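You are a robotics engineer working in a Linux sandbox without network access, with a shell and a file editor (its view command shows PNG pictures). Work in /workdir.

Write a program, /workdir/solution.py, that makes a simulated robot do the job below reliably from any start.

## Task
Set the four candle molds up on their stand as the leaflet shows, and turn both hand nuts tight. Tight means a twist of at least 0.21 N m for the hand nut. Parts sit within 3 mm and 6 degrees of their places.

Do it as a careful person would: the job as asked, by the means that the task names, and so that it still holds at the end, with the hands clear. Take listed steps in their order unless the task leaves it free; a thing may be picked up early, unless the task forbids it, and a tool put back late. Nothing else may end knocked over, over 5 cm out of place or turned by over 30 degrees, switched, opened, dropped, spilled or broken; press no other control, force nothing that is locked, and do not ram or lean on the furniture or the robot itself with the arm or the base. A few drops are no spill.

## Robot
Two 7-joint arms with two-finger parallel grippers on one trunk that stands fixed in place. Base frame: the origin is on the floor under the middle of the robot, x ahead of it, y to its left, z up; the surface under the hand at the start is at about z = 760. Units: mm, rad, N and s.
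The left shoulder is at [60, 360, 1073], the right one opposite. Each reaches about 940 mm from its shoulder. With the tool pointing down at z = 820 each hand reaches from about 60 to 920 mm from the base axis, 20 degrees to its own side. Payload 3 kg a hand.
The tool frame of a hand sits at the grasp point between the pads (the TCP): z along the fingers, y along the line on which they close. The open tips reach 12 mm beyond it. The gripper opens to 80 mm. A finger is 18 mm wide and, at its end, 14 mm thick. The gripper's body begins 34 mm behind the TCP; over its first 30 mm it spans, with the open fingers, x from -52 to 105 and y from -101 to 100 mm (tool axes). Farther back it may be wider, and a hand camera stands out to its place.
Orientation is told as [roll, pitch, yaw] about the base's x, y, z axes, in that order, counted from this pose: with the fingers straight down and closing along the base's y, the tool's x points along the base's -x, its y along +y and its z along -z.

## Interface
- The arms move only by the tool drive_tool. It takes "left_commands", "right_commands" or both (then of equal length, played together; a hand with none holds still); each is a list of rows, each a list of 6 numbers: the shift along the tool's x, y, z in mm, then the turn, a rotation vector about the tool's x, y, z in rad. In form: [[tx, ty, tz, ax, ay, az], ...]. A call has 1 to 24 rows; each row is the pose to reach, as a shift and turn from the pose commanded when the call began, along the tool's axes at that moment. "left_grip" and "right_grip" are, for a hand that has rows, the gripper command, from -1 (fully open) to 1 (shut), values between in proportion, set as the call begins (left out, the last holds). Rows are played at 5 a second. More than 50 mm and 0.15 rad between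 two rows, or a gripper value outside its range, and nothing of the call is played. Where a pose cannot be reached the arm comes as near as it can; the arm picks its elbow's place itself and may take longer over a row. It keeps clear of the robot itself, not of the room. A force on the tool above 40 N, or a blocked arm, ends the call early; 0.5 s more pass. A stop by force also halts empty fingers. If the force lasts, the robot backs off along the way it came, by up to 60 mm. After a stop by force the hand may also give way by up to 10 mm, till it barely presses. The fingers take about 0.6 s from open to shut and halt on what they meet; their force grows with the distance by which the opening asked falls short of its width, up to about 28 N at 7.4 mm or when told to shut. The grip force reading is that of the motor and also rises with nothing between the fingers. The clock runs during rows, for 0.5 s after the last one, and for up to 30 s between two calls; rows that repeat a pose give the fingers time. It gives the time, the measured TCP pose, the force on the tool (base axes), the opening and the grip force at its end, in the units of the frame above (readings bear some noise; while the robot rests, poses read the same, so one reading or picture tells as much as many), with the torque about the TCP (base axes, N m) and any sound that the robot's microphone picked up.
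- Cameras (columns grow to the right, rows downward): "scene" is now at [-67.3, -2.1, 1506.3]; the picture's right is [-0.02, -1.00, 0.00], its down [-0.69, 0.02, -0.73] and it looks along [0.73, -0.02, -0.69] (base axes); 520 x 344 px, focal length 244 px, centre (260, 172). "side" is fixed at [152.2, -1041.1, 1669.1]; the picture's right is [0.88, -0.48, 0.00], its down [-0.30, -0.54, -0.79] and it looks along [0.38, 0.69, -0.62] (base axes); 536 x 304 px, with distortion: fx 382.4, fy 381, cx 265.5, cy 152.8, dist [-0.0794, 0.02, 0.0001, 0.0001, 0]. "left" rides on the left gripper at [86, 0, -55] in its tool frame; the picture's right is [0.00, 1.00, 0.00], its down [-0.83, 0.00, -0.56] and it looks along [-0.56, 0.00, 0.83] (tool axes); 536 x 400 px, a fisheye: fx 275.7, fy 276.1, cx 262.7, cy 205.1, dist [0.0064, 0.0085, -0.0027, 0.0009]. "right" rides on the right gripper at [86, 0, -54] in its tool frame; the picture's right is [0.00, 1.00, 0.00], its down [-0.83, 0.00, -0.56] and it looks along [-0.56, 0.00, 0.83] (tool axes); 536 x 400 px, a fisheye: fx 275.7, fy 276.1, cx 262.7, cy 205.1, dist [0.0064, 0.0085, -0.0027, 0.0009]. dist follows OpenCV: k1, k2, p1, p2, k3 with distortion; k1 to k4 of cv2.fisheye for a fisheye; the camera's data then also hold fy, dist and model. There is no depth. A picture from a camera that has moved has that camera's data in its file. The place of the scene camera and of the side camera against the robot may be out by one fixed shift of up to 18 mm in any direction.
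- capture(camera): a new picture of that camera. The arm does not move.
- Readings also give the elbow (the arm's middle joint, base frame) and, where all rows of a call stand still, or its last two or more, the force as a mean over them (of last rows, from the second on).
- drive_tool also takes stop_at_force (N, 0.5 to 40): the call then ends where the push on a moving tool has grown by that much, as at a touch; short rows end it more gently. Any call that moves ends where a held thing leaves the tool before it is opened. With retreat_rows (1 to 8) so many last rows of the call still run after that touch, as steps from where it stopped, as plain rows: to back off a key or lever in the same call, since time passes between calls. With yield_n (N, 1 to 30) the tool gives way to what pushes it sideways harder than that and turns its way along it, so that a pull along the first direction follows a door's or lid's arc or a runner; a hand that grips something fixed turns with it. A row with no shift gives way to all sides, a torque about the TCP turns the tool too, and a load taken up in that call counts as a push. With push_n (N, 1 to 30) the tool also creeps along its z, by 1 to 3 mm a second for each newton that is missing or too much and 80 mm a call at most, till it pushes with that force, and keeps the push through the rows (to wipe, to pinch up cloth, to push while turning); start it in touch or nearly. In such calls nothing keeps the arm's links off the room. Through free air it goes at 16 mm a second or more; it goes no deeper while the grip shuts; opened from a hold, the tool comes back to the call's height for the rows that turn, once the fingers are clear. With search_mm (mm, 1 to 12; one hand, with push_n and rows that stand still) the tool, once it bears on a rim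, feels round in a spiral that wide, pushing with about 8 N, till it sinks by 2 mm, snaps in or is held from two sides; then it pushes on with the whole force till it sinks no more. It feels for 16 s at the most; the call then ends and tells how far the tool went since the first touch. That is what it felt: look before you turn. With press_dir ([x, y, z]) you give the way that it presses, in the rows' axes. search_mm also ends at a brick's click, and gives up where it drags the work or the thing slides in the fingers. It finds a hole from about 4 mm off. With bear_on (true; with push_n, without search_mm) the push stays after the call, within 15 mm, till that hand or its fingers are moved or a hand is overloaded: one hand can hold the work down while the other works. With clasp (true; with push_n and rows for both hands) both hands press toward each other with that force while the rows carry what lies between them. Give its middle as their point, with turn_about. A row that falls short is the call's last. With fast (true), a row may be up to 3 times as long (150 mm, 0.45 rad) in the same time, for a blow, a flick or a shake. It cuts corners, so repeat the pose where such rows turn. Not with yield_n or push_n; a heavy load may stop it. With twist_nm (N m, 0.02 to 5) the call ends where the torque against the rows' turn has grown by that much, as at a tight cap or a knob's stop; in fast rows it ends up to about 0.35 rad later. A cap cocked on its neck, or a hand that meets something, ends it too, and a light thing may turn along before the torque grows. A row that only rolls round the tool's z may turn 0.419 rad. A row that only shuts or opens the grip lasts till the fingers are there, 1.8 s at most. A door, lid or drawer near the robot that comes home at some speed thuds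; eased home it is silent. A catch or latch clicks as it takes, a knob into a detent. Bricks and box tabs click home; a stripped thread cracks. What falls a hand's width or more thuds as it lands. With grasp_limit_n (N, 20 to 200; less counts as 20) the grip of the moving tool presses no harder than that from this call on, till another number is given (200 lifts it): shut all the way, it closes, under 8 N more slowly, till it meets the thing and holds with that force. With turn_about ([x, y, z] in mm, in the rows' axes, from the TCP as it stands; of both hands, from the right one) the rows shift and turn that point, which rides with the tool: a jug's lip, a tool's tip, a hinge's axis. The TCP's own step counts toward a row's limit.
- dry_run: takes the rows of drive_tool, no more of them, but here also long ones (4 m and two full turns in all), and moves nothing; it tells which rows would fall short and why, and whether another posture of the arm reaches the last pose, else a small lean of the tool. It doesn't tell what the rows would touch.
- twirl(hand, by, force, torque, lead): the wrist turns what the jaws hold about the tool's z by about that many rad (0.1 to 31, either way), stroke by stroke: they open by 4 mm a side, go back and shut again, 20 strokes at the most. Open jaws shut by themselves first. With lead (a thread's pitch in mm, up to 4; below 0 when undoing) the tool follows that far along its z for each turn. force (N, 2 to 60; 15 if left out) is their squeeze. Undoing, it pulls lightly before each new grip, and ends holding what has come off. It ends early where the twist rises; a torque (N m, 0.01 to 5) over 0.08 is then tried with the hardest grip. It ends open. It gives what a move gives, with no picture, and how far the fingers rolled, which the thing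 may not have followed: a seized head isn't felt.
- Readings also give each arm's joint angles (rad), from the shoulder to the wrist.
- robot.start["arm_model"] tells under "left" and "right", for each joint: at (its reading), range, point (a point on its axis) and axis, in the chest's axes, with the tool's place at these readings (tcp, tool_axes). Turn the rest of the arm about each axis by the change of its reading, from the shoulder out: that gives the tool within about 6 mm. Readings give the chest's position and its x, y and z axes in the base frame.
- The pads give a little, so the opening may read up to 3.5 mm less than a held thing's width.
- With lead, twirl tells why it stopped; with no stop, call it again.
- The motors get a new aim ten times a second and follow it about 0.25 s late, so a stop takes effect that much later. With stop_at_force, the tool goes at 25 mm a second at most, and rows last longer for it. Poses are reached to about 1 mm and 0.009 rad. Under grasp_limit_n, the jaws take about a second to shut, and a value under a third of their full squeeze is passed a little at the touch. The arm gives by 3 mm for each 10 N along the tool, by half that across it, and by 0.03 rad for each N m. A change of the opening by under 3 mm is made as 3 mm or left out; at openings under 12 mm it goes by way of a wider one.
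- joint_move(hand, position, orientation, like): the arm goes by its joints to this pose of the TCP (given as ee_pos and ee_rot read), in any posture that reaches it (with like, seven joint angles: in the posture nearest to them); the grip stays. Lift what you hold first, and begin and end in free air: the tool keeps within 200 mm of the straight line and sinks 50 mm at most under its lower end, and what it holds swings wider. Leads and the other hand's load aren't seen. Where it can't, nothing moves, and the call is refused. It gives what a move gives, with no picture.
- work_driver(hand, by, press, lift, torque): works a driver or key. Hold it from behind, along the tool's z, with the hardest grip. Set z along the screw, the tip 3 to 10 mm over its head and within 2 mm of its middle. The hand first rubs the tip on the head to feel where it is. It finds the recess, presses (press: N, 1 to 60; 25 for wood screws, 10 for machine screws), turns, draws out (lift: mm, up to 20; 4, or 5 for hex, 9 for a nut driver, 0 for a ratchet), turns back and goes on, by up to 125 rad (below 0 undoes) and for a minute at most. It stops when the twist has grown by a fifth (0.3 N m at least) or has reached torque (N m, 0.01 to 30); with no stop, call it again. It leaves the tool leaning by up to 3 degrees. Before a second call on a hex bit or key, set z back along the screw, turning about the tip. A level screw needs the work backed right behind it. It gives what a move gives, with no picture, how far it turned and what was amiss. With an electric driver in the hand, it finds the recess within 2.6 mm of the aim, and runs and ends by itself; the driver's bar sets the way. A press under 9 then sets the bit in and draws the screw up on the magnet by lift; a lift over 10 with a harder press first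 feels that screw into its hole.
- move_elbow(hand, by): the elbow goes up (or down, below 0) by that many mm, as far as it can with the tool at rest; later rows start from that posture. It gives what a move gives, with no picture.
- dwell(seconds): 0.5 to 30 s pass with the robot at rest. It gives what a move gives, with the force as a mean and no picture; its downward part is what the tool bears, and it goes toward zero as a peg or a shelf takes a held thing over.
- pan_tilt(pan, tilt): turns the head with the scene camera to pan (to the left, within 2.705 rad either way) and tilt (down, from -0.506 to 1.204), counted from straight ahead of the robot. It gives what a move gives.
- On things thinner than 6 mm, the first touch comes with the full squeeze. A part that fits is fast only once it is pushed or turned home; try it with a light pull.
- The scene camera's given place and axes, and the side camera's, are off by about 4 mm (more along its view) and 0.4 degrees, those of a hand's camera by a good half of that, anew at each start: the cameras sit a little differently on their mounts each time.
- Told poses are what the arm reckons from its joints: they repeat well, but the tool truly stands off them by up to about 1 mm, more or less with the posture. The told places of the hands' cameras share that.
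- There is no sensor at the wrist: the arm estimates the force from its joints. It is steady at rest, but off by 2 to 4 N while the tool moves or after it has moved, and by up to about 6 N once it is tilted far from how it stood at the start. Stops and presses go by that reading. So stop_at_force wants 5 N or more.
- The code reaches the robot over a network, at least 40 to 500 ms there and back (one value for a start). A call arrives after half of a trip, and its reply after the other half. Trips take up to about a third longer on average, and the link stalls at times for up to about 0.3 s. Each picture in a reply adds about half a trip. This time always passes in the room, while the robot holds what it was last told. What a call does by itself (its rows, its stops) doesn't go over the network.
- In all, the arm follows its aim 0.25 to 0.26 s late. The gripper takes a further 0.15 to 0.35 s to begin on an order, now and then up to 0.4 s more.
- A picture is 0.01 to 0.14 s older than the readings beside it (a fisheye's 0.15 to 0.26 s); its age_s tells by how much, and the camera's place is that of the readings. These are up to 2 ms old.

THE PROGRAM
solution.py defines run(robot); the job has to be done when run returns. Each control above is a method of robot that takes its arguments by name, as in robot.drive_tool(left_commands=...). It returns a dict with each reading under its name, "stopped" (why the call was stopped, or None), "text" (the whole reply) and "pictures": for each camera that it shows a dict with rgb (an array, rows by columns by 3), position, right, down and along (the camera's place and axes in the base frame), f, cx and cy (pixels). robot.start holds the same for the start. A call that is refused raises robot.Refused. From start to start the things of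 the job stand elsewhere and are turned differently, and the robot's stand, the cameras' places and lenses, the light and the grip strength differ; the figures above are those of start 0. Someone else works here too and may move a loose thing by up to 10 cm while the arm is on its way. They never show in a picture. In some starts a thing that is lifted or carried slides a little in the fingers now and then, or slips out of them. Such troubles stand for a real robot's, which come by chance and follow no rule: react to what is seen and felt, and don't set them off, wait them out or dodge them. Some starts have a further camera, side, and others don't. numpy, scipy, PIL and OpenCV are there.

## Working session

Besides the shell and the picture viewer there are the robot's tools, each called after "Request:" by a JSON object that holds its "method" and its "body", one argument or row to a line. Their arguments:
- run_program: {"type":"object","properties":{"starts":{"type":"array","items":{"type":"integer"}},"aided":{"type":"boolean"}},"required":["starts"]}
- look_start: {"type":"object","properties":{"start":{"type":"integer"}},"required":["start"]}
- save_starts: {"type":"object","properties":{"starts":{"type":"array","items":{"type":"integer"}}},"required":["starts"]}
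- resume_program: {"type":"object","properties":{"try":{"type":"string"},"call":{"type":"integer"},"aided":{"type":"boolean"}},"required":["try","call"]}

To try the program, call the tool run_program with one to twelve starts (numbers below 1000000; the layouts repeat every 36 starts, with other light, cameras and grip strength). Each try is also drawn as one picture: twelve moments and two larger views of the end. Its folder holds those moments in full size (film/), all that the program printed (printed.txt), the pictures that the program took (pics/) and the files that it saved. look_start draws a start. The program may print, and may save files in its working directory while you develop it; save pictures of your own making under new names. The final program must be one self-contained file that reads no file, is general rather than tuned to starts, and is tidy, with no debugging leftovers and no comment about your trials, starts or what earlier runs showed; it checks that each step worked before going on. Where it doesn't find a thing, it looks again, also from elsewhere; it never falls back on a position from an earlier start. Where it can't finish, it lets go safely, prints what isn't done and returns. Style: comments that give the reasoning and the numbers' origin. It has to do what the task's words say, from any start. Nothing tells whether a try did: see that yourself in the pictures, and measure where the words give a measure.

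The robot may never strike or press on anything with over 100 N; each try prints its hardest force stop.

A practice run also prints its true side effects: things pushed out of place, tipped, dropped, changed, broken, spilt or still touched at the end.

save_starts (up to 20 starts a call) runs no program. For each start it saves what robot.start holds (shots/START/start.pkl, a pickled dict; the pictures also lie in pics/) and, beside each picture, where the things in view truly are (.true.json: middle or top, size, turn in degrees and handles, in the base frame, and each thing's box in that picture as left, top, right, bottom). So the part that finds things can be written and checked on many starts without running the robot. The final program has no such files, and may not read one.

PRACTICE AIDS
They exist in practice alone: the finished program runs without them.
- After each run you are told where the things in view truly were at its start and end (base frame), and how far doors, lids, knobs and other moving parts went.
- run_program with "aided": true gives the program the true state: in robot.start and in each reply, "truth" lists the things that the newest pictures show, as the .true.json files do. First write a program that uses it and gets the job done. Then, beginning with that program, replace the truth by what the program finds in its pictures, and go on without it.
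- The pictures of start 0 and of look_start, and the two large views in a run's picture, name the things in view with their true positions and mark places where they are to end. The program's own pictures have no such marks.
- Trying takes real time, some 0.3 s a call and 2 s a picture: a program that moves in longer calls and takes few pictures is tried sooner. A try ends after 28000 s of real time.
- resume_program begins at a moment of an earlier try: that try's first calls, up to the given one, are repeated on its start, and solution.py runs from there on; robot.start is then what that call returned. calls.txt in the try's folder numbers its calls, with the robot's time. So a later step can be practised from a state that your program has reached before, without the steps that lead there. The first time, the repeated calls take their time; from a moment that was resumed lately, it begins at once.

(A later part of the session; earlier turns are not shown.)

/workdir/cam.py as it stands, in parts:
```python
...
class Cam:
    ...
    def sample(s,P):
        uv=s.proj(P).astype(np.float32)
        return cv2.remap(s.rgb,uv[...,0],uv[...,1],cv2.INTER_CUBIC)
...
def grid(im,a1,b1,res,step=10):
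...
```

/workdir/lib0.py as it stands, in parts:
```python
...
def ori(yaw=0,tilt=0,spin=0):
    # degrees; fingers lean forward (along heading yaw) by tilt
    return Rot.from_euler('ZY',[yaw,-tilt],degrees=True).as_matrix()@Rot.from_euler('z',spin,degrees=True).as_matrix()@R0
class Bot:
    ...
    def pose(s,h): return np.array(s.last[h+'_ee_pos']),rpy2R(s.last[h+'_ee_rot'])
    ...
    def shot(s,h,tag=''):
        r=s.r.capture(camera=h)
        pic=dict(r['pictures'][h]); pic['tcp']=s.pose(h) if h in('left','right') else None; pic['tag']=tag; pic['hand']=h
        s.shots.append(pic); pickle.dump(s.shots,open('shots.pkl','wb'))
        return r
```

```bash
cd /workdir; head -62 runs/004_start0/printed.txt | cut -c1-140; python3 -c "
import pickle
from cam import *
from PIL import Image
S=pickle.load(open('runs/004_start0/shots.pkl','rb'))
r=0.5
ims=[]
for i in (0,2,3,5):
    p,R=S[i]['other']
    Z,X=np.meshgrid(np.arange(240,-30,-r),np.arange(140,-140,-r),indexing='ij')
    im=Cam(S[i]).sample(p+np.stack([-X,0*X,Z],-1))
    ims.append(grid(im,240,140,r))
Image.fromarray(np.vstack([np.hstack(ims[:2]),np.hstack(ims[2:])])).resize((1568,1512),Image.LANCZOS).save('v/a.png')
"
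```

```text
go right [ 600 -130 1060] err [-0.5  0.2 -0.6] rot [-0.003  0.    -0.002] F [1.0, -0.8, -1.1] gap 80.1 stop None t 1.7
go left [ 600  130 1130] err [-0.4 -0.6  0.4] rot [-0.002  0.001 -0.005] F [-1.5, -1.3, 0.3] gap 80.1 stop None t 5.2
go right [ 600 -130 1060] err [ 0.5  0.  -0.2] rot [ 0.     0.    -0.002] F [-1.0, -0.6, 0.6] gap 80.1 stop None t 6.3
[0.262, 0.129, 0.147, 1.936, -0.023, 1.079, 0.419]
go right [ 600 -130 1060] err [-0.6  0.2  0.4] rot [-0.001  0.001  0.007] F [-0.2, 0.9, -0.3] gap 80.1 stop None t 8.9
[0.22, 0.127, 0.19, 1.937, -0.028, 1.08, -0.37]
go right [ 600 -130 1060] err [ 0.6 -0.1  0.2] rot [-0.002 -0.     0.002] F [-0.6, 0.5, -0.6] gap 80.1 stop None t 11.5
[0.18, 0.131, 0.232, 1.934, -0.037, 1.082, -1.145]
go right [ 600 -130 1060] err [ 0.1 -0.3 -0.1] rot [ 0.002  0.002 -0.002] F [-0.5, 0.5, 0.9] gap 36.5 stop None t 13.6
go right [ 600 -130 1060] err [-0.7  0.5 -0.3] rot [ 0.002 -0.003 -0.002] F [-0.1, -1.3, -0.5] gap 80.1 stop None t 16.0
go right [ 600 -130 1060] err [ 0.1 -0.4  0.4] rot [-0.004 -0.001  0.004] F [0.6, 0.6, -0.5] gap 80.1 stop None t 18.1
[0.14, 0.131, 0.276, 1.936, -0.045, 1.08, -1.927]
go right [ 600 -130 1060] err [ 0.1 -0.1 -0.4] rot [ 0.003 -0.    -0.006] F [0.6, -1.1, -0.2] gap 80.1 stop None t 20.6
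[0.096, 0.133, 0.319, 1.939, -0.045, 1.075, -2.704]
go right [ 600 -130 1060] err [ 0.2  0.4 -0.2] rot [ 0.    -0.002  0.   ] F [0.4, -0.9, 0.3] gap 80.1 stop None t 24.3
go right [ 600 -130 1060] err [ 0.  -0.4  0.5] rot [ 0.004  0.002 -0.   ] F [0.5, -0.4, -0.3] gap 80.1 stop None t 27.6
go right [ 600 -130 1060] err [ 0.4 -0.5  0.1] rot [-0.004  0.004 -0.002] F [-0.2, 0.1, 0.2] gap 80.1 stop None t 30.9
[0.332, 0.129, 0.073, 1.932, -0.012, 1.086, 1.984]
go left [ 500  300 1100] err [ 0.1  0.7 -0.2] rot [0.004 0.    0.004] F [0.0, -0.9, 0.2] gap 80.1 stop None t 35.6
go right [ 700 -130 1000] err [ 0.1  0.5 -0.1] rot [-0.002 -0.     0.004] F [0.4, 0.5, -1.8] gap 80.1 stop None t 39.0
still [700.0, -129.4, 1000.1] [-0.002, -0.002, -0.001] [0.4, 0.3, -2.1]
still [700.0, -129.4, 1000.1] [-0.002, -0.002, -0.001] [0.4, 0.3, -2.2]
still [700.0, -129.4, 1000.1] [-0.002, -0.002, -0.001] [0.6, 0.4, -2.2]
still [700.0, -129.4, 1000.1] [-0.002, -0.002, -0.001] [0.5, 0.3, -2.2]
y+.5 [700.0, -129.4, 1000.1] [-0.002, -0.002, -0.001] [0.5, 0.3, -2.2]
y+.5 [700.0, -129.4, 1000.1] [-0.002, -0.002, -0.001] [0.4, 0.4, -2.3]
y+.5 [700.0, -128.5, 1000.0] [-0.002, -0.002, -0.001] [-0.2, 0.2, -2.1]
y+.5 [700.0, -128.6, 1000.0] [-0.002, -0.002, -0.001] [-0.2, 0.2, -2.2]
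y+.5 [700.1, -127.6, 999.8] [-0.002, -0.002, -0.001] [-0.1, 0.4, -1.9]
y+.5 [700.1, -127.7, 999.8] [-0.002, -0.002, -0.001] [0.0, 0.5, -2.0]
y+.5 [700.2, -126.5, 1000.0] [-0.002, -0.002, -0.001] [0.1, 0.6, -1.1]
y+.5 [700.2, -126.6, 1000.0] [-0.002, -0.002, -0.001] [0.1, 0.6, -1.2]
y-.5 [700.2, -126.6, 1000.0] [-0.002, -0.002, -0.001] [0.2, 0.7, -1.2]
y-.5 [700.2, -126.6, 1000.0] [-0.002, -0.002, -0.001] [0.2, 0.6, -1.2]
y-.5 [700.2, -127.6, 999.8] [-0.002, -0.002, -0.001] [-1.5, 0.8, -0.6]
y-.5 [700.1, -127.5, 999.8] [-0.002, -0.002, -0.001] [-1.4, 0.7, -0.7]
y-.5 [700.1, -128.7, 999.6] [-0.002, -0.002, -0.001] [-0.4, 0.4, -0.3]
y-.5 [700.1, -128.6, 999.6] [-0.002, -0.002, -0.001] [-0.5, 0.5, -0.4]
z5 [700.1, -128.6, 995.7] [-0.002, -0.002, -0.001] [1.0, -0.4, 0.9]
z5 [700.2, -128.6, 989.6] [-0.002, -0.002, -0.001] [-0.5, 0.1, -0.4]
z5 [700.2, -128.6, 985.4] [-0.002, -0.002, -0.001] [0.4, -0.7, -0.3]
z5 [699.3, -128.6, 980.2] [-0.002, -0.002, -0.001] [0.3, 0.1, 0.2]
z5 [699.7, -128.5, 975.2] [-0.002, -0.002, -0.001] [0.3, -1.1, -0.1]
z5 [699.9, -128.8, 970.3] [-0.002, -0.002, -0.001] [0.4, 0.0, -0.4]
z-5 [699.7, -129.1, 975.0] [-0.002, -0.002, -0.001] [0.3, 0.7, -1.9]
z-5 [699.7, -128.9, 980.3] [-0.002, -0.002, -0.001] [0.7, -0.3, -1.4]
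z-5 [699.6, -129.1, 985.4] [-0.002, -0.002, -0.001] [1.1, 1.0, -0.9]
z-5 [699.5, -129.3, 989.9] [-0.002, -0.002, -0.001] [0.2, 1.1, -2.0]
z-5 [699.5, -129.3, 994.6] [-0.002, -0.002, -0.001] [1.1, 0.8, -2.0]
z-5 [699.4, -129.3, 999.8] [-0.002, -0.002, -0.001] [1.4, 0.2, -3.4]
dwell [699.5, -129.3, 999.7] [-0.002, -0.002, -0.001] [1.6, 0.1, -3.4]
dwell [699.5, -129.3, 999.7] [-0.002, -0.002, -0.001] [1.5, 0.2, -3.3]
dwell [699.5, -129.3, 999.7] [-0.002, -0.002, -0.001] [1.4, 0.2, -3.3]
go right [ 700 -130 1000] err [0.3 0.6 1.1] rot [-0.    -0.002 -0.001] F [0.8, 1.4, -1.5] gap 80.1 stop None t 79.9
go right [ 700 -130 1000] err [-0.5 -0.3 -0.3] rot [-0.002 -0.002 -0.001] F [2.3, 0.7, -1.6] gap 80.1 stop None t 81.0
go right [ 700 -130 1000] err [ 0.4  0.5 -0.4] rot [-0.002 -0.002 -0.001] F [0.7, 0.6, -1.1] gap 80.1 stop None t 82.1
go right [760 -20 960] err [-1.3  0.8 -0.2] rot [-0.002  0.007  0.007] F [-0.5, -0.9, -0.6] gap 80.1 stop None t 83.6
780 714.4519257226084 every row is in reach
785 718.9369335472652 every row is in reach
790 723.4280088895997 every row is in reach
795 727.925050863415 right hand would fall short: row 1 (row 1: the arm is stretched; short by 9.0 mm and 0.0 rad; no clear posture reaches 
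800 732.4279606736922 right hand would fall short: row 1 (row 1: the arm is stretched; short by 14.0 mm and 0.0 rad; no clear posture reache
```

View /workdir/v/a.png

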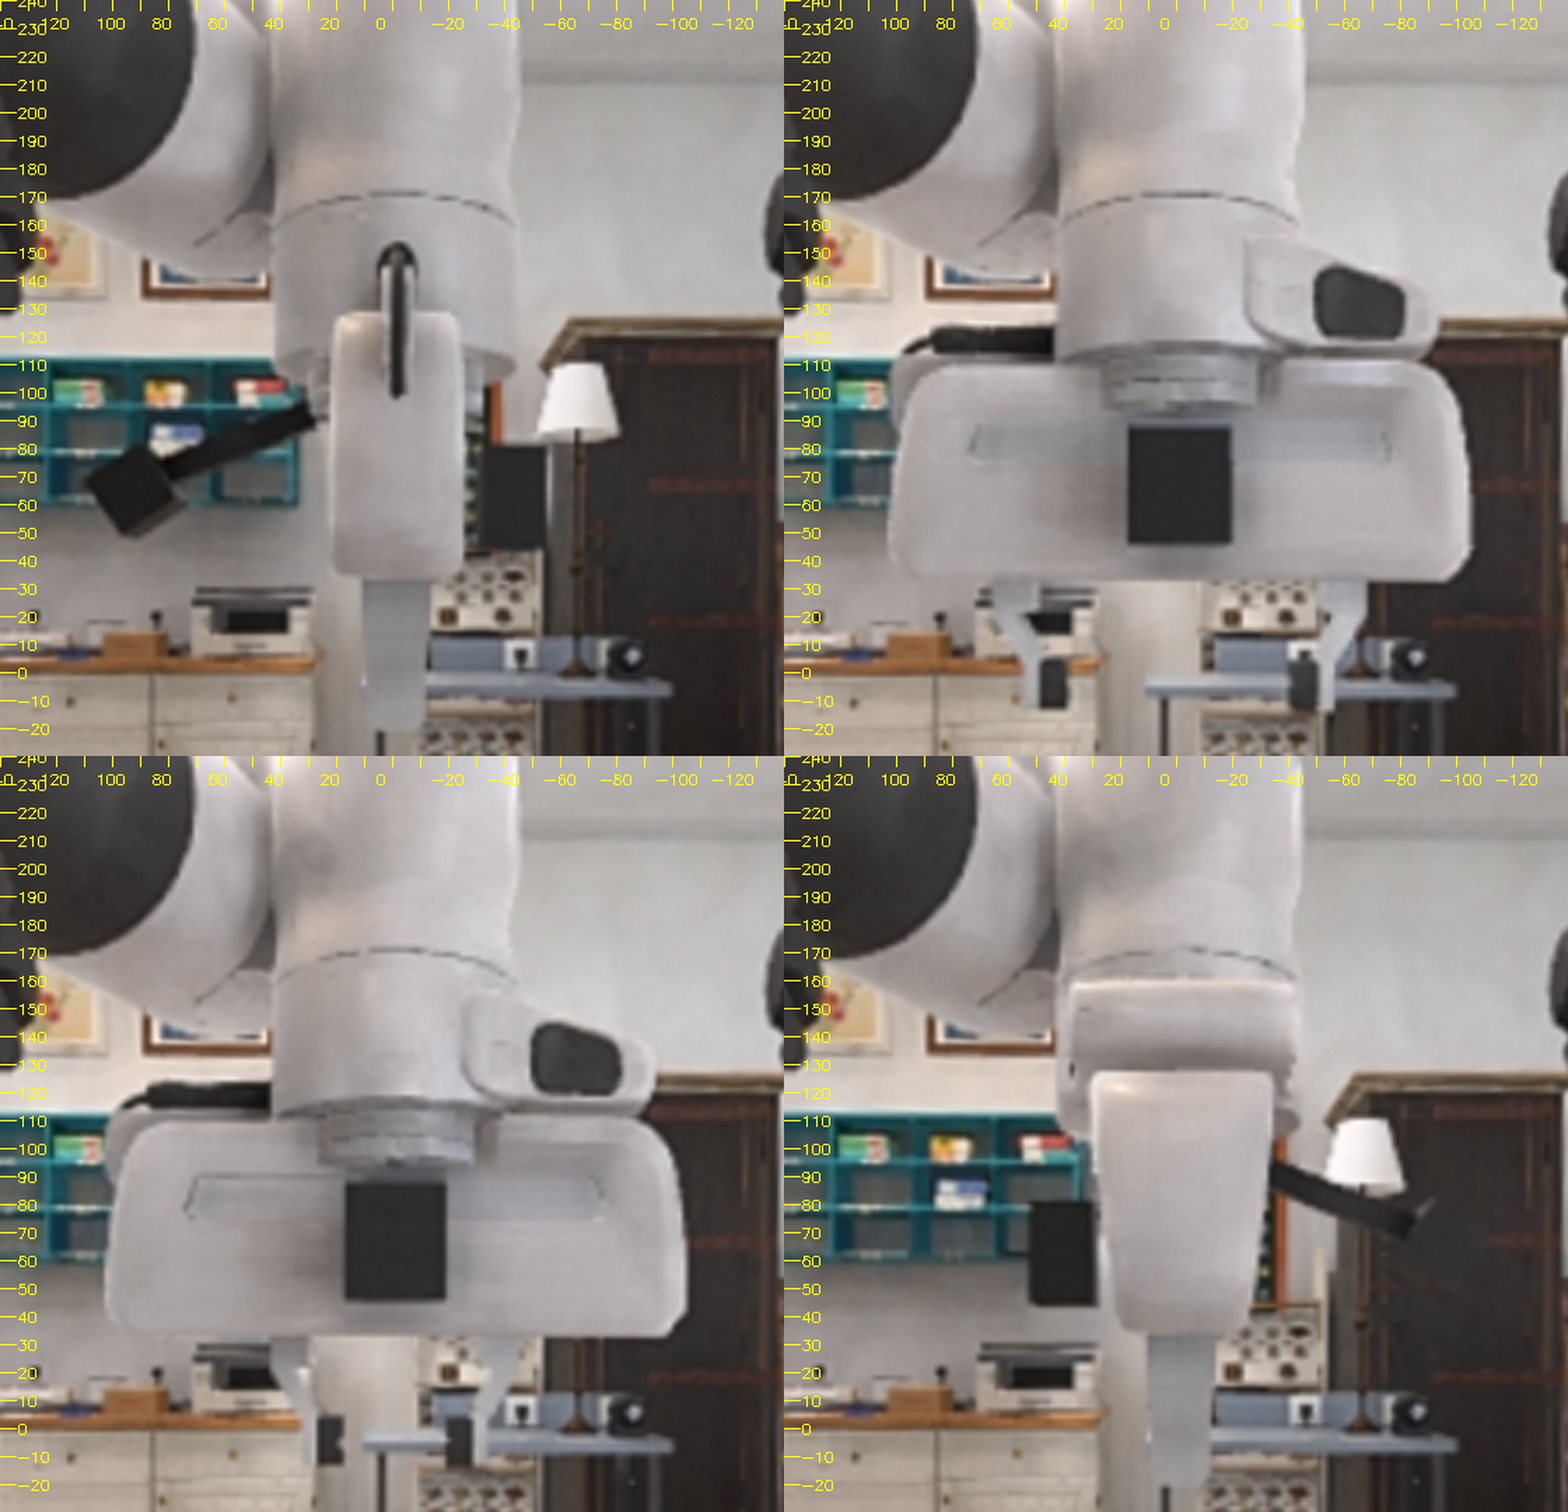

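```bash
cd /workdir; cat lib0.py > solution.py; cat >> solution.py <<'E'
def run(robot):
    b=Bot(robot)
    p,R=b.pose('right')
    cmd=[p,R]
    log=[]
    def go(p,R,n=None,tag='',**kw):
        p=np.array(p,float)
        d=cmd[1].T@(p-cmd[0]); a=Rot.from_matrix(cmd[1].T@R).as_rotvec()
        n=n or int(max(1,np.ceil(np.linalg.norm(d)/45),np.ceil(np.linalg.norm(a)/.14)))
        b.last=r=robot.drive_tool(right_commands=[list(map(float,np.r_[d,a]*(i+1)/n)) for i in range(n)],**kw)
        cmd[:]=p,R
        q,Q=b.pose('right')
        print(tag,np.round(p,1),'e',np.round(q-p,1),np.round(Rot.from_matrix(Q@R.T).as_rotvec()*1000),r['right_joint angles'],r['time'])
    R=ori(30,10)
    P=np.array([780,-130,960.])
    for k in range(4):
        go(P+[0,0,20],R,tag='up'); go(P,R,tag='same')
    for k in range(3):
        go(P+[0,0,20],R,tag='up'); go(P,R,n=12,tag='slow')
    for k in range(3):
        go(P+[0,0,20],R,tag='up'); go(P,R,tag='saf',stop_at_force=8)
    for k in range(10):
        go(P+[0,0,-1.0*k],R,tag='z1')
    P=cmd[0]
    for k in range(10):
        go(P+[0.4*k,0,0],R,tag='x.4')
    P=cmd[0]
    for k in range(8):
        go(P,ori(30+0.15*k,10),tag='yaw.15')
    for k in range(4):
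        go(P,ori(30+2*k,10),tag='yaw2')
        r=b.shot('right'); pic=r['pictures']['right']; q,Q=b.pose('right')
        print('   cam',np.round(Q.T@(pic['position']-q),2),np.round(Q.T@pic['along'],4),np.round(Q.T@pic['right'],4))
    for k in range(4):
        go(P+[0,0,3*k],cmd[1],tag='z3')
        r=b.shot('right'); pic=r['pictures']['right']; q,Q=b.pose('right')
        print('   cam',np.round(Q.T@(pic['position']-q),2),np.round(Q.T@pic['along'],4),np.round(Q.T@pic['right'],4),b.last['right_ee_rot'])
E
```

```text
(no output)
```

Request:
{"method": "run_program", "body": {
  "starts": [0]
}}

```text
start 0: the program ran to its end; ended at 73 s after 64 calls; force stops 0; side effects: none; picture: runs/005_start0/film.png
truly, at the start (base frame, mm): mold plug middle [741.0, 36.0, 784.0], turned -178.0 degrees; wick pin middle [860.0, -373.0, 837.0], turned -90.0 degrees; mold tube middle [853.0, 77.0, 812.0], turned 93.0 degrees; mold plug middle [878.0, 184.0, 784.0], turned 102.0 degrees; wick pin middle [858.0, -428.0, 837.0], turned -90.0 degrees; mold tube middle [738.0, 135.0, 812.0], turned -97.0 degrees; mold plug middle [683.0, 43.0, 784.0], turned -7.0 degrees; wick pin middle [812.0, -373.0, 837.0], turned -90.0 degrees; mold tube middle [795.0, 55.0, 812.0], turned -90.0 degrees; mold plug middle [632.0, 195.0, 784.0], turned 77.0 degrees; wick pin middle [811.0, -428.0, 837.0], turned -90.0 degrees; mold tube middle [719.0, 194.0, 812.0], turned 86.0 degrees; clamp bar middle [670.0, -160.0, 789.0], turned -90.0 degrees; hand nut middle [615.0, -369.0, 780.0], turned -125.0 degrees; hand nut middle [689.0, -523.0, 780.0], turned 98.0 degrees; blue project board middle [740.0, -160.0, 780.0], turned -90.0 degrees
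truly, at the end (base frame, mm): mold plug middle [741.0, 36.0, 784.0], turned -178.0 degrees; wick pin middle [860.0, -373.0, 837.0], turned -90.0 degrees; mold tube middle [853.0, 77.0, 812.0], turned 93.0 degrees; mold plug middle [878.0, 184.0, 784.0], turned 102.0 degrees; wick pin middle [858.0, -428.0, 837.0], turned -90.0 degrees; mold tube middle [738.0, 135.0, 812.0], turned -97.0 degrees; mold plug middle [683.0, 43.0, 784.0], turned -7.0 degrees; wick pin middle [812.0, -373.0, 837.0], turned -90.0 degrees; mold tube middle [795.0, 55.0, 812.0], turned -90.0 degrees; mold plug middle [632.0, 195.0, 784.0], turned 77.0 degrees; wick pin middle [811.0, -428.0, 837.0], turned -90.0 degrees; mold tube middle [719.0, 194.0, 812.0], turned 86.0 degrees; clamp bar middle [670.0, -160.0, 789.0], turned -90.0 degrees; hand nut middle [615.0, -369.0, 780.0], turned -125.0 degrees; hand nut middle [689.0, -523.0, 780.0], turned 98.0 degrees; mold stand middle [800.0, -160.0, 841.0], turned -90.0 degrees
[3. 1. 3.] [0.202, 0.695, 0.127, 1.415, -0.049, 0.869, -0.206] 54.3
yaw.15 [ 783.6 -130.   951. ] e [-0.3  0.1 -0.2] [3. 1. 1.] [0.202, 0.693, 0.127, 1.415, -0.049, 0.869, -0.206] 55.4
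yaw.15 [ 783.6 -130.   951. ] e [-0.3  0.1 -0.2] [ 3.  1. -2.] [0.202, 0.693, 0.127, 1.415, -0.049, 0.869, -0.206] 56.4
yaw.15 [ 783.6 -130.   951. ] e [-0.3  0.1 -0.2] [2. 2. 3.] [0.201, 0.695, 0.131, 1.414, -0.049, 0.869, -0.215] 57.5
yaw.15 [ 783.6 -130.   951. ] e [-0.3  0.  -0.2] [2. 2. 1.] [0.201, 0.695, 0.131, 1.414, -0.049, 0.869, -0.215] 58.5
yaw.15 [ 783.6 -130.   951. ] e [-0.3  0.  -0.2] [ 2.  2. -2.] [0.201, 0.695, 0.131, 1.414, -0.049, 0.869, -0.215] 59.6
yaw.15 [ 783.6 -130.   951. ] e [-0.3  0.1 -0.1] [4. 2. 5.] [0.199, 0.695, 0.133, 1.414, -0.049, 0.869, -0.225] 60.6
yaw2 [ 783.6 -130.   951. ] e [-0.3 -0.1 -0.4] [ 3.  1. -1.] [0.204, 0.693, 0.126, 1.415, -0.049, 0.867, -0.199] 61.7
   cam [ 84.9    0.82 -55.02] [-5.608e-01  7.000e-04  8.280e-01] [-0.e+00  1.e+00 -9.e-04]
yaw2 [ 783.6 -130.   951. ] e [-1.   0.3 -0.2] [4. 2. 0.] [0.195, 0.693, 0.136, 1.417, -0.049, 0.869, -0.237] 63.3
   cam [ 85.09   0.33 -54.55] [-5.608e-01  3.000e-04  8.280e-01] [1.0000e-03 1.0001e+00 5.0000e-04]
yaw2 [ 783.6 -130.   951. ] e [-0.8  0.2 -0.4] [ 3.  1. -2.] [0.188, 0.695, 0.145, 1.415, -0.051, 0.871, -0.271] 64.8
   cam [ 84.97   0.33 -54.83] [-5.611e-01  1.000e-04  8.277e-01] [-1.e-04  1.e+00 -3.e-04]
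yaw2 [ 783.6 -130.   951. ] e [-0.8  0.2 -0.2] [2. 2. 2.] [0.18, 0.696, 0.155, 1.412, -0.051, 0.874, -0.311] 66.5
   cam [ 84.96   0.75 -54.63] [-5.620e-01 -3.000e-04  8.272e-01] [-1.e-04  1.e+00  3.e-04]
z3 [ 783.6 -130.   951. ] e [-0.8  0.3 -0.2] [2. 2. 2.] [0.18, 0.696, 0.155, 1.412, -0.051, 0.874, -0.309] 68.1
   cam [ 85.02   0.81 -54.74] [-5.620e-01 -3.000e-04  8.272e-01] [-1.e-04  1.e+00  3.e-04] [0.003, -0.174, 0.63]
z3 [ 783.6 -130.   954. ] e [-1.1 -0.1 -0.8] [3. 1. 0.] [0.18, 0.693, 0.155, 1.412, -0.051, 0.88, -0.309] 69.7
   cam [ 84.66   0.66 -54.98] [-0.5611  0.0012  0.8277] [ 1.4e-03  1.0e+00 -4.0e-04] [0.003, -0.175, 0.628]
z3 [ 783.6 -130.   957. ] e [-1.   0.  -0.7] [3. 1. 0.] [0.18, 0.689, 0.155, 1.408, -0.049, 0.885, -0.309] 71.2
   cam [ 84.89   0.7  -54.92] [-0.5611  0.0012  0.8277] [ 1.9e-03  1.0e+00 -2.0e-04] [0.003, -0.175, 0.628]
z3 [ 783.6 -130.   960. ] e [-1.1  0.1 -0.4] [ 4. -0.  0.] [0.18, 0.686, 0.155, 1.407, -0.049, 0.89, -0.309] 72.8
   cam [ 84.7    0.64 -55.07] [-0.5594  0.0011  0.8289] [ 1.5e-03  1.0e+00 -2.0e-04] [0.003, -0.177, 0.628]
```

```bash
cd /workdir; cat runs/005_start0/printed.txt
```

```text
up [ 780. -130.  980.] e [-0.5 -0.1 -0.4] [ 2.  5. -3.] [0.206, 0.651, 0.126, 1.408, -0.044, 0.92, -0.197] 1.9
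same [ 780. -130.  960.] e [-0.2  0.8  1. ] [ 4.  1. -3.] [0.208, 0.67, 0.124, 1.428, -0.045, 0.876, -0.195] 3.0
up [ 780. -130.  980.] e [-0.5  0.1 -0.7] [ 3.  2. -3.] [0.206, 0.649, 0.126, 1.414, -0.044, 0.915, -0.195] 4.0
same [ 780. -130.  960.] e [-0.5  0.6  0.5] [ 3.  2. -3.] [0.208, 0.67, 0.124, 1.429, -0.047, 0.876, -0.195] 5.2
up [ 780. -130.  980.] e [-0.1 -0.2 -0.1] [ 2.  3. -3.] [0.206, 0.649, 0.127, 1.414, -0.044, 0.915, -0.195] 6.3
same [ 780. -130.  960.] e [-0.4  0.4  0.9] [ 3.  0. -3.] [0.206, 0.67, 0.126, 1.429, -0.047, 0.876, -0.195] 7.4
up [ 780. -130.  980.] e [-0.6  0.  -0.3] [ 2.  2. -3.] [0.204, 0.648, 0.127, 1.415, -0.044, 0.915, -0.195] 8.5
same [ 780. -130.  960.] e [-0.6  0.3  0. ] [ 2.  2. -3.] [0.206, 0.67, 0.126, 1.431, -0.047, 0.874, -0.195] 9.6
up [ 780. -130.  980.] e [-0.3  0.  -0.1] [ 2.  2. -3.] [0.204, 0.648, 0.127, 1.414, -0.045, 0.915, -0.195] 10.7
slow [ 780. -130.  960.] e [-0.3  0.4  0.1] [ 2.  2. -3.] [0.206, 0.67, 0.126, 1.429, -0.047, 0.876, -0.195] 14.0
up [ 780. -130.  980.] e [-0.5  0.1  0.1] [ 2.  2. -3.] [0.204, 0.648, 0.127, 1.414, -0.045, 0.915, -0.195] 15.0
slow [ 780. -130.  960.] e [-0.4  0.3  0.5] [ 2.  2. -3.] [0.206, 0.67, 0.126, 1.429, -0.047, 0.876, -0.195] 18.3
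up [ 780. -130.  980.] e [-0.2  0.1 -0.4] [ 2.  2. -3.] [0.204, 0.649, 0.127, 1.414, -0.045, 0.915, -0.195] 19.5
slow [ 780. -130.  960.] e [-0.5  0.3  0.3] [ 2.  2. -3.] [0.206, 0.67, 0.126, 1.428, -0.047, 0.878, -0.195] 22.7
up [ 780. -130.  980.] e [-0.5  0.1  0.1] [ 2.  2. -3.] [0.204, 0.648, 0.127, 1.414, -0.045, 0.915, -0.195] 23.8
saf [ 780. -130.  960.] e [-0.5  0.1  0.3] [ 2.  2. -3.] [0.206, 0.67, 0.126, 1.429, -0.047, 0.876, -0.195] 25.4
up [ 780. -130.  980.] e [-0.4 -0.1 -0.8] [ 2.  2. -3.] [0.204, 0.648, 0.127, 1.415, -0.045, 0.915, -0.195] 26.5
saf [ 780. -130.  960.] e [-0.4  0.1 -0.7] [ 2.  2. -3.] [0.206, 0.67, 0.126, 1.431, -0.049, 0.874, -0.194] 28.2
up [ 780. -130.  980.] e [-0.8 -0.1 -0.6] [ 2.  2. -3.] [0.204, 0.648, 0.129, 1.415, -0.045, 0.913, -0.195] 29.3
saf [ 780. -130.  960.] e [-0.7  0.2  0.2] [ 2.  2. -3.] [0.204, 0.668, 0.127, 1.431, -0.049, 0.876, -0.194] 30.9
z1 [ 780. -130.  960.] e [-0.7  0.2  0. ] [ 2.  2. -3.] [0.204, 0.67, 0.127, 1.431, -0.049, 0.876, -0.194] 32.0
z1 [ 780. -130.  959.] e [-0.8  0.1  0. ] [ 2.  2. -3.] [0.204, 0.67, 0.127, 1.431, -0.049, 0.874, -0.194] 33.1
z1 [ 780. -130.  958.] e [-0.9  0.1  0.1] [ 2.  2. -3.] [0.204, 0.672, 0.127, 1.433, -0.049, 0.871, -0.194] 34.1
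z1 [ 780. -130.  957.] e [-1.   0.2 -0.2] [ 2.  2. -3.] [0.204, 0.674, 0.127, 1.433, -0.049, 0.869, -0.194] 35.2
z1 [ 780. -130.  956.] e [-0.7  0.4  0.1] [ 2.  2. -3.] [0.204, 0.674, 0.126, 1.435, -0.049, 0.867, -0.194] 36.2
z1 [ 780. -130.  955.] e [-0.9  0.1 -0.2] [ 2.  2. -3.] [0.204, 0.675, 0.126, 1.435, -0.049, 0.866, -0.194] 37.2
z1 [ 780. -130.  954.] e [-0.9  0.1 -0.3] [ 2.  2. -3.] [0.204, 0.677, 0.126, 1.436, -0.049, 0.864, -0.194] 38.2
z1 [ 780. -130.  953.] e [-0.8  0.1 -0.1] [ 2.  2. -3.] [0.206, 0.677, 0.126, 1.436, -0.049, 0.862, -0.194] 39.4
z1 [ 780. -130.  952.] e [-0.9  0.1 -0.3] [ 2.  2. -3.] [0.206, 0.679, 0.126, 1.438, -0.049, 0.86, -0.194] 40.5
z1 [ 780. -130.  951.] e [-0.9  0.1 -0.3] [ 2.  2. -3.] [0.206, 0.681, 0.126, 1.438, -0.049, 0.859, -0.194] 41.5
x.4 [ 780. -130.  951.] e [-0.9  0.1 -0.2] [ 2.  2. -3.] [0.206, 0.681, 0.126, 1.438, -0.049, 0.859, -0.194] 42.6
x.4 [ 780.4 -130.   951. ] e [-1.3  0.1 -0.3] [ 2.  2. -3.] [0.206, 0.681, 0.126, 1.438, -0.049, 0.859, -0.194] 43.7
x.4 [ 780.8 -130.   951. ] e [-0.7  0.2 -0.3] [ 2.  2. -3.] [0.204, 0.684, 0.126, 1.433, -0.049, 0.86, -0.195] 44.8
x.4 [ 781.2 -130.   951. ] e [-1.1  0.2  0. ] [ 2.  2. -3.] [0.206, 0.682, 0.126, 1.433, -0.049, 0.86, -0.195] 45.8
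x.4 [ 781.6 -130.   951. ] e [-0.5  0.1 -0.2] [ 2.  2. -3.] [0.204, 0.688, 0.126, 1.426, -0.049, 0.864, -0.195] 46.9
x.4 [ 782. -130.  951.] e [-0.9  0.2 -0.1] [ 2.  2. -3.] [0.204, 0.686, 0.126, 1.428, -0.049, 0.862, -0.195] 47.9
x.4 [ 782.4 -130.   951. ] e [-1.3  0.2 -0.2] [ 2.  2. -3.] [0.204, 0.686, 0.126, 1.428, -0.049, 0.862, -0.195] 49.1
x.4 [ 782.8 -130.   951. ] e [-0.5  0.  -0.1] [ 2.  2. -3.] [0.204, 0.689, 0.126, 1.421, -0.049, 0.866, -0.195] 50.2
x.4 [ 783.2 -130.   951. ] e [-0.9  0.   0. ] [ 2.  2. -3.] [0.204, 0.689, 0.126, 1.421, -0.049, 0.866, -0.195] 51.2
x.4 [ 783.6 -130.   951. ] e [-1.3  0.   0. ] [ 2.  2. -3.] [0.204, 0.689, 0.126, 1.421, -0.049, 0.866, -0.195] 52.2
yaw.15 [ 783.6 -130.   951. ] e [-1.3  0.   0. ] [ 2.  2. -3.] [0.204, 0.689, 0.126, 1.421, -0.049, 0.866, -0.195] 53.3
yaw.15 [ 783.6 -130.   951. ] e [-0.3  0.1 -0.2] [3. 1. 3.] [0.202, 0.695, 0.127, 1.415, -0.049, 0.869, -0.206] 54.3
yaw.15 [ 783.6 -130.   951. ] e [-0.3  0.1 -0.2] [3. 1. 1.] [0.202, 0.693, 0.127, 1.415, -0.049, 0.869, -0.206] 55.4
yaw.15 [ 783.6 -130.   951. ] e [-0.3  0.1 -0.2] [ 3.  1. -2.] [0.202, 0.693, 0.127, 1.415, -0.049, 0.869, -0.206] 56.4
yaw.15 [ 783.6 -130.   951. ] e [-0.3  0.1 -0.2] [2. 2. 3.] [0.201, 0.695, 0.131, 1.414, -0.049, 0.869, -0.215] 57.5
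yaw.15 [ 783.6 -130.   951. ] e [-0.3  0.  -0.2] [2. 2. 1.] [0.201, 0.695, 0.131, 1.414, -0.049, 0.869, -0.215] 58.5
yaw.15 [ 783.6 -130.   951. ] e [-0.3  0.  -0.2] [ 2.  2. -2.] [0.201, 0.695, 0.131, 1.414, -0.049, 0.869, -0.215] 59.6
yaw.15 [ 783.6 -130.   951. ] e [-0.3  0.1 -0.1] [4. 2. 5.] [0.199, 0.695, 0.133, 1.414, -0.049, 0.869, -0.225] 60.6
yaw2 [ 783.6 -130.   951. ] e [-0.3 -0.1 -0.4] [ 3.  1. -1.] [0.204, 0.693, 0.126, 1.415, -0.049, 0.867, -0.199] 61.7
   cam [ 84.9    0.82 -55.02] [-5.608e-01  7.000e-04  8.280e-01] [-0.e+00  1.e+00 -9.e-04]
yaw2 [ 783.6 -130.   951. ] e [-1.   0.3 -0.2] [4. 2. 0.] [0.195, 0.693, 0.136, 1.417, -0.049, 0.869, -0.237] 63.3
   cam [ 85.09   0.33 -54.55] [-5.608e-01  3.000e-04  8.280e-01] [1.0000e-03 1.0001e+00 5.0000e-04]
yaw2 [ 783.6 -130.   951. ] e [-0.8  0.2 -0.4] [ 3.  1. -2.] [0.188, 0.695, 0.145, 1.415, -0.051, 0.871, -0.271] 64.8
   cam [ 84.97   0.33 -54.83] [-5.611e-01  1.000e-04  8.277e-01] [-1.e-04  1.e+00 -3.e-04]
yaw2 [ 783.6 -130.   951. ] e [-0.8  0.2 -0.2] [2. 2. 2.] [0.18, 0.696, 0.155, 1.412, -0.051, 0.874, -0.311] 66.5
   cam [ 84.96   0.75 -54.63] [-5.620e-01 -3.000e-04  8.272e-01] [-1.e-04  1.e+00  3.e-04]
z3 [ 783.6 -130.   951. ] e [-0.8  0.3 -0.2] [2. 2. 2.] [0.18, 0.696, 0.155, 1.412, -0.051, 0.874, -0.309] 68.1
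   cam [ 85.02   0.81 -54.74] [-5.620e-01 -3.000e-04  8.272e-01] [-1.e-04  1.e+00  3.e-04] [0.003, -0.174, 0.63]
z3 [ 783.6 -130.   954. ] e [-1.1 -0.1 -0.8] [3. 1. 0.] [0.18, 0.693, 0.155, 1.412, -0.051, 0.88, -0.309] 69.7
   cam [ 84.66   0.66 -54.98] [-0.5611  0.0012  0.8277] [ 1.4e-03  1.0e+00 -4.0e-04] [0.003, -0.175, 0.628]
z3 [ 783.6 -130.   957. ] e [-1.   0.  -0.7] [3. 1. 0.] [0.18, 0.689, 0.155, 1.408, -0.049, 0.885, -0.309] 71.2
   cam [ 84.89   0.7  -54.92] [-0.5611  0.0012  0.8277] [ 1.9e-03  1.0e+00 -2.0e-04] [0.003, -0.175, 0.628]
z3 [ 783.6 -130.   960. ] e [-1.1  0.1 -0.4] [ 4. -0.  0.] [0.18, 0.686, 0.155, 1.407, -0.049, 0.89, -0.309] 72.8
   cam [ 84.7    0.64 -55.07] [-0.5594  0.0011  0.8289] [ 1.5e-03  1.0e+00 -2.0e-04] [0.003, -0.177, 0.628]
```

```bash
cd /workdir; cat > lib1.py <<'E'
import numpy as np, cv2, pickle, time
from scipy.spatial.transform import Rotation as Rot
R0=np.diag([-1.,1.,-1.]); Z=np.array([0,0,1.])
def rpy2R(r): return Rot.from_euler('xyz',r).as_matrix()@R0
def ori(yaw=0,tilt=0): return Rot.from_euler('ZY',[yaw,-tilt],degrees=True).as_matrix()@R0
def gapcmd(g): return float(np.clip(1-g/40,-1,1))
class Bot:
    def __init__(s,robot):
        s.r=robot; s.last=robot.start; s.shots=[]; s.cmd={h:list(s.pose(h)) for h in('left','right')}; s.n={'left':1,'right':1}
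    def pose(s,h): return np.array(s.last[h+'_ee_pos']),rpy2R(s.last[h+'_ee_rot'])
    def sync(s,h): s.cmd[h]=list(s.pose(h)); s.n[h]=1
    def say(s,h,tag,p=None):
        q,Q=s.pose(h); L=s.last
        extra=[l for l in L['text'].split('\n') if not l.startswith(('left','right','time','chest','head'))]
        print(tag,h,np.round(q,1),'' if p is None else np.round(q-p,1),np.round(L[h+'_ee_rot'],3),'F',L[h+'_contact_force'],'T',L[h+'_torque'],'gap',L[h+'_finger_gap'],L[h+'_gripper_force'],'t',L['time'],extra or '')
    def go(s,h,p=None,R=None,gap=None,step=45,hold=0,tag='go',**kw):
        p=s.cmd[h][0] if p is None else np.array(p,float)
        R=s.cmd[h][1] if R is None else R
        while True:
            p0,Rc=s.cmd[h]
            d=Rc.T@(p-p0); a=Rot.from_matrix(Rc.T@R).as_rotvec()
            n=int(max(1,np.ceil(np.linalg.norm(d)/step),np.ceil(np.linalg.norm(a)/.14))); m=min(n,24-hold)
            rows=[list(map(float,np.r_[d,a]*(i+1)/n)) for i in range(m)]; rows+=rows[-1:]*hold
            arg={h+'_commands':rows}
            if gap is not None: arg[h+'_grip']=gapcmd(gap)
            s.last=s.r.drive_tool(**arg,**kw)
            if s.last['stopped'] or 'push_n' in kw or 'yield_n' in kw: s.sync(h); break
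            s.cmd[h]=[p0+Rc@d*m/n,Rc@Rot.from_rotvec(a*m/n).as_matrix()]
            if m==n: break
        if not s.last['stopped'] and not kw and np.linalg.norm(s.last[h+'_contact_force'])<5:
            s.n[h]=min(s.n[h]+1,6); q,Q=s.pose(h)
            s.cmd[h]=[s.cmd[h][0]+(q-s.cmd[h][0])/s.n[h],Rot.from_rotvec(Rot.from_matrix(Q@s.cmd[h][1].T).as_rotvec()/s.n[h]).as_matrix()@s.cmd[h][1]]
        s.say(h,tag,p)
        return s.last
    def shot(s,h,tag='',names=()):
        r=s.r.capture(camera=h)
        pic=dict(r['pictures'][h]); pic['tcp']=s.pose(h) if h in('left','right') else None; pic['tag']=tag; pic['hand']=h; pic['truth']=r.get('truth')
        if h in('left','right'): pic['gap']=s.last[h+'_finger_gap']
        s.shots.append(pic); pickle.dump(s.shots,open('shots.pkl','wb'))
        for t in r.get('truth') or []:
            if t['name'] in names: print('    true',tag,t['name'],t.get('centre'),t.get('yaw'),t.get('tilt'),t.get('foot_top_z'))
        return r
E
cat lib1.py > solution.py; cat >> solution.py <<'E'
def run(robot):
    b=Bot(robot); h='right'
    print(type(robot.start['truth']),str(robot.start['truth'])[:200])
    b.go('left',[450,350,1080])
    R=ori(90,0)
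    b.go(h,[670,-160,960],R,gap=70)
    b.go(h,[670,-160,860]); b.shot(h,'bar above')
    b.go(h,[670,-160,792],stop_at_force=8)
    b.go(h,gap=0,hold=4)
    b.shot(h,'bar held',['clamp bar'])
    b.go(h,[670,-160,940]); b.shot(h,'bar up',['clamp bar'])
    b.go(h,[800,-160,940]); b.go(h,[800,-160,922]); b.shot(h,'bar over',['clamp bar','mold stand']); b.shot('side','bar over',['clamp bar','mold stand'])
    b.go(h,[800,-160,886],stop_at_force=6); b.shot('side','bar down',['clamp bar']); b.shot(h,'bar down',['clamp bar'])
    b.go(h,gap=60,hold=4); b.shot('side','bar let go',['clamp bar'])
    b.go(h,[800,-160,960])
    R=ori(10,0)
    b.go(h,[615,-369,960],R,gap=50); b.go(h,[615,-369,787],stop_at_force=8)
    b.go(h,gap=0,hold=4); b.shot(h,'nut held',['hand nut'])
    b.go(h,[615,-369,960]); b.go(h,[800,-300,960],ori(60,0)); b.go(h,[800,-300,932]); b.shot(h,'nut over',['hand nut'])
    b.go(h,[800,-300,900],stop_at_force=6); b.shot(h,'nut touch',['hand nut'])
    b.go(h,push_n=6,search_mm=3,hold=2); b.shot(h,'nut search',['hand nut'])
    for k in range(5):
        b.last=robot.twirl(hand=h,by=12,force=20,torque=0.3,lead=1.25); b.sync(h); b.say(h,'twirl'); b.shot(h,'tw',['hand nut'])
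    b.go(h,b.cmd[h][0]+[0,0,60]); b.shot(h,'end',['hand nut'])
E
```

```text
(no output)
```

Request:
{"method": "run_program", "body": {
  "starts": [0],
  "aided": true
}}

```text
start 0: the program ran to its end; ended at 257 s after 43 calls; force stops 0; side effects: none; picture: runs/006_start0/film.png
truly, at the start (base frame, mm): mold plug middle [741.0, 36.0, 784.0], turned -178.0 degrees; wick pin middle [860.0, -373.0, 837.0], turned -90.0 degrees; mold tube middle [853.0, 77.0, 812.0], turned 93.0 degrees; mold plug middle [878.0, 184.0, 784.0], turned 102.0 degrees; wick pin middle [858.0, -428.0, 837.0], turned -90.0 degrees; mold tube middle [738.0, 135.0, 812.0], turned -97.0 degrees; mold plug middle [683.0, 43.0, 784.0], turned -7.0 degrees; wick pin middle [812.0, -373.0, 837.0], turned -90.0 degrees; mold tube middle [795.0, 55.0, 812.0], turned -90.0 degrees; mold plug middle [632.0, 195.0, 784.0], turned 77.0 degrees; wick pin middle [811.0, -428.0, 837.0], turned -90.0 degrees; mold tube middle [719.0, 194.0, 812.0], turned 86.0 degrees; clamp bar middle [670.0, -160.0, 789.0], turned -90.0 degrees; hand nut middle [615.0, -369.0, 780.0], turned -125.0 degrees; hand nut middle [689.0, -523.0, 780.0], turned 98.0 degrees; blue project board middle [740.0, -160.0, 780.0], turned -90.0 degrees
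truly, at the end (base frame, mm): mold plug middle [741.0, 36.0, 784.0], turned -178.0 degrees; wick pin middle [862.0, -373.0, 837.0], turned -90.0 degrees; mold tube middle [853.0, 77.0, 812.0], turned 93.0 degrees; mold plug middle [878.0, 184.0, 784.0], turned 102.0 degrees; wick pin middle [858.0, -428.0, 837.0], turned -90.0 degrees; mold tube middle [738.0, 135.0, 812.0], turned -97.0 degrees; mold plug middle [683.0, 43.0, 784.0], turned -7.0 degrees; wick pin middle [812.0, -373.0, 837.0], turned -90.0 degrees; mold tube middle [795.0, 55.0, 812.0], turned -90.0 degrees; mold plug middle [632.0, 195.0, 784.0], turned 77.0 degrees; wick pin middle [812.0, -428.0, 837.0], turned -90.0 degrees; mold tube middle [719.0, 194.0, 812.0], turned 86.0 degrees; clamp bar middle [780.0, -168.0, 887.0], turned -82.0 degrees; hand nut middle [797.0, -308.0, 904.0], turned -67.0 degrees; hand nut middle [689.0, -523.0, 780.0], turned 98.0 degrees; mold stand middle [779.0, -169.0, 841.0], turned -83.0 degrees
 the force on the tool changed by as much as was asked; the commanded pose now lies on the row's line, as far along as the tool got"]
    true nut touch hand nut [800.0, -300.0, 912.0] -75.0 0 [903.0, 920.0]
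    true nut touch hand nut [689.0, -523.0, 780.0] 98.0 0 [772.0, 789.0]
go right [ 798.6 -307.2  917.7] [-1.2 -6.6 -1.1] [-5.000e-03  1.000e-03  1.051e+00] F [2.5, 0.5, 3.9] T [0.18, 0.01, 0.05] gap 31.2 28.0 t 65.8 ['the right tool went since the first touch: [-1.2, -6.8, -0.9]']
    true nut search hand nut [799.0, -307.0, 912.0] -73.0 0 [903.0, 920.0]
    true nut search hand nut [689.0, -523.0, 780.0] 98.0 0 [772.0, 789.0]
twirl right [ 799.1 -307.4  915.4]  [-0.011 -0.009 -1.532] F [0.2, -0.7, -0.3] T [0.18, -0.18, 0.02] gap 48.4 0.0 t 109.6 ['fingers rolled: 12.008', 'strokes: 5']
    true tw hand nut [799.0, -307.0, 909.0] -39.0 0 [901.0, 918.0]
    true tw hand nut [689.0, -523.0, 780.0] 98.0 0 [772.0, 789.0]
twirl right [ 798.9 -307.6  913.3]  [-0.018 -0.002 -0.972] F [2.5, 0.3, -1.7] T [-0.13, 0.05, 0.12] gap 48.4 0.2 t 162.2 ['fingers rolled: 12.008', 'strokes: 5']
    true tw hand nut [799.0, -307.0, 907.0] -3.0 0 [898.0, 915.0]
    true tw hand nut [689.0, -523.0, 780.0] 98.0 0 [772.0, 789.0]
twirl right [ 798.1 -308.1  911.4]  [-0.019  0.011 -0.402] F [0.5, -0.2, 0.7] T [0.04, -0.17, 0.06] gap 48.4 0.0 t 215.3 ['fingers rolled: 12.008', 'strokes: 5']
    true tw hand nut [798.0, -308.0, 905.0] 45.0 0 [896.0, 913.0]
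    true tw hand nut [689.0, -523.0, 780.0] 98.0 0 [772.0, 789.0]
twirl right [ 797.6 -307.7  911. ]  [0.023 0.007 1.517] F [1.4, -1.2, -0.5] T [0.17, 0.11, 0.06] gap 46.0 0.0 t 241.7 ['fingers rolled: 1.78', 'strokes: 3', 'stopped: the twist at the wrist rose to the torque asked for']
    true tw hand nut [797.0, -308.0, 904.0] -67.0 0 [896.0, 913.0]
    true tw hand nut [689.0, -523.0, 780.0] 98.0 0 [772.0, 789.0]
twirl right [ 797.4 -307.   911.1]  [0.007 0.007 1.445] F [0.9, -0.9, -1.1] T [0.15, -0.1, 0.05] gap 46.4 0.0 t 254.8 ['fingers rolled: 0.017', 'strokes: 2', 'stopped: the twist at the wrist rose to the torque asked for']
    true tw hand nut [797.0, -308.0, 904.0] -67.0 0 [896.0, 913.0]
    true tw hand nut [689.0, -523.0, 780.0] 98.0 0 [772.0, 789.0]
go right [ 797.3 -307.6  970.7] [-0.1 -0.6 -0.4] [0.011 0.007 1.445] F [0.2, -1.2, -0.7] T [0.15, -0.15, 0.0] gap 46.4 0.1 t 256.7 
    true end hand nut [797.0, -308.0, 904.0] -67.0 0 [896.0, 913.0]
    true end hand nut [689.0, -523.0, 780.0] 98.0 0 [772.0, 789.0]
```

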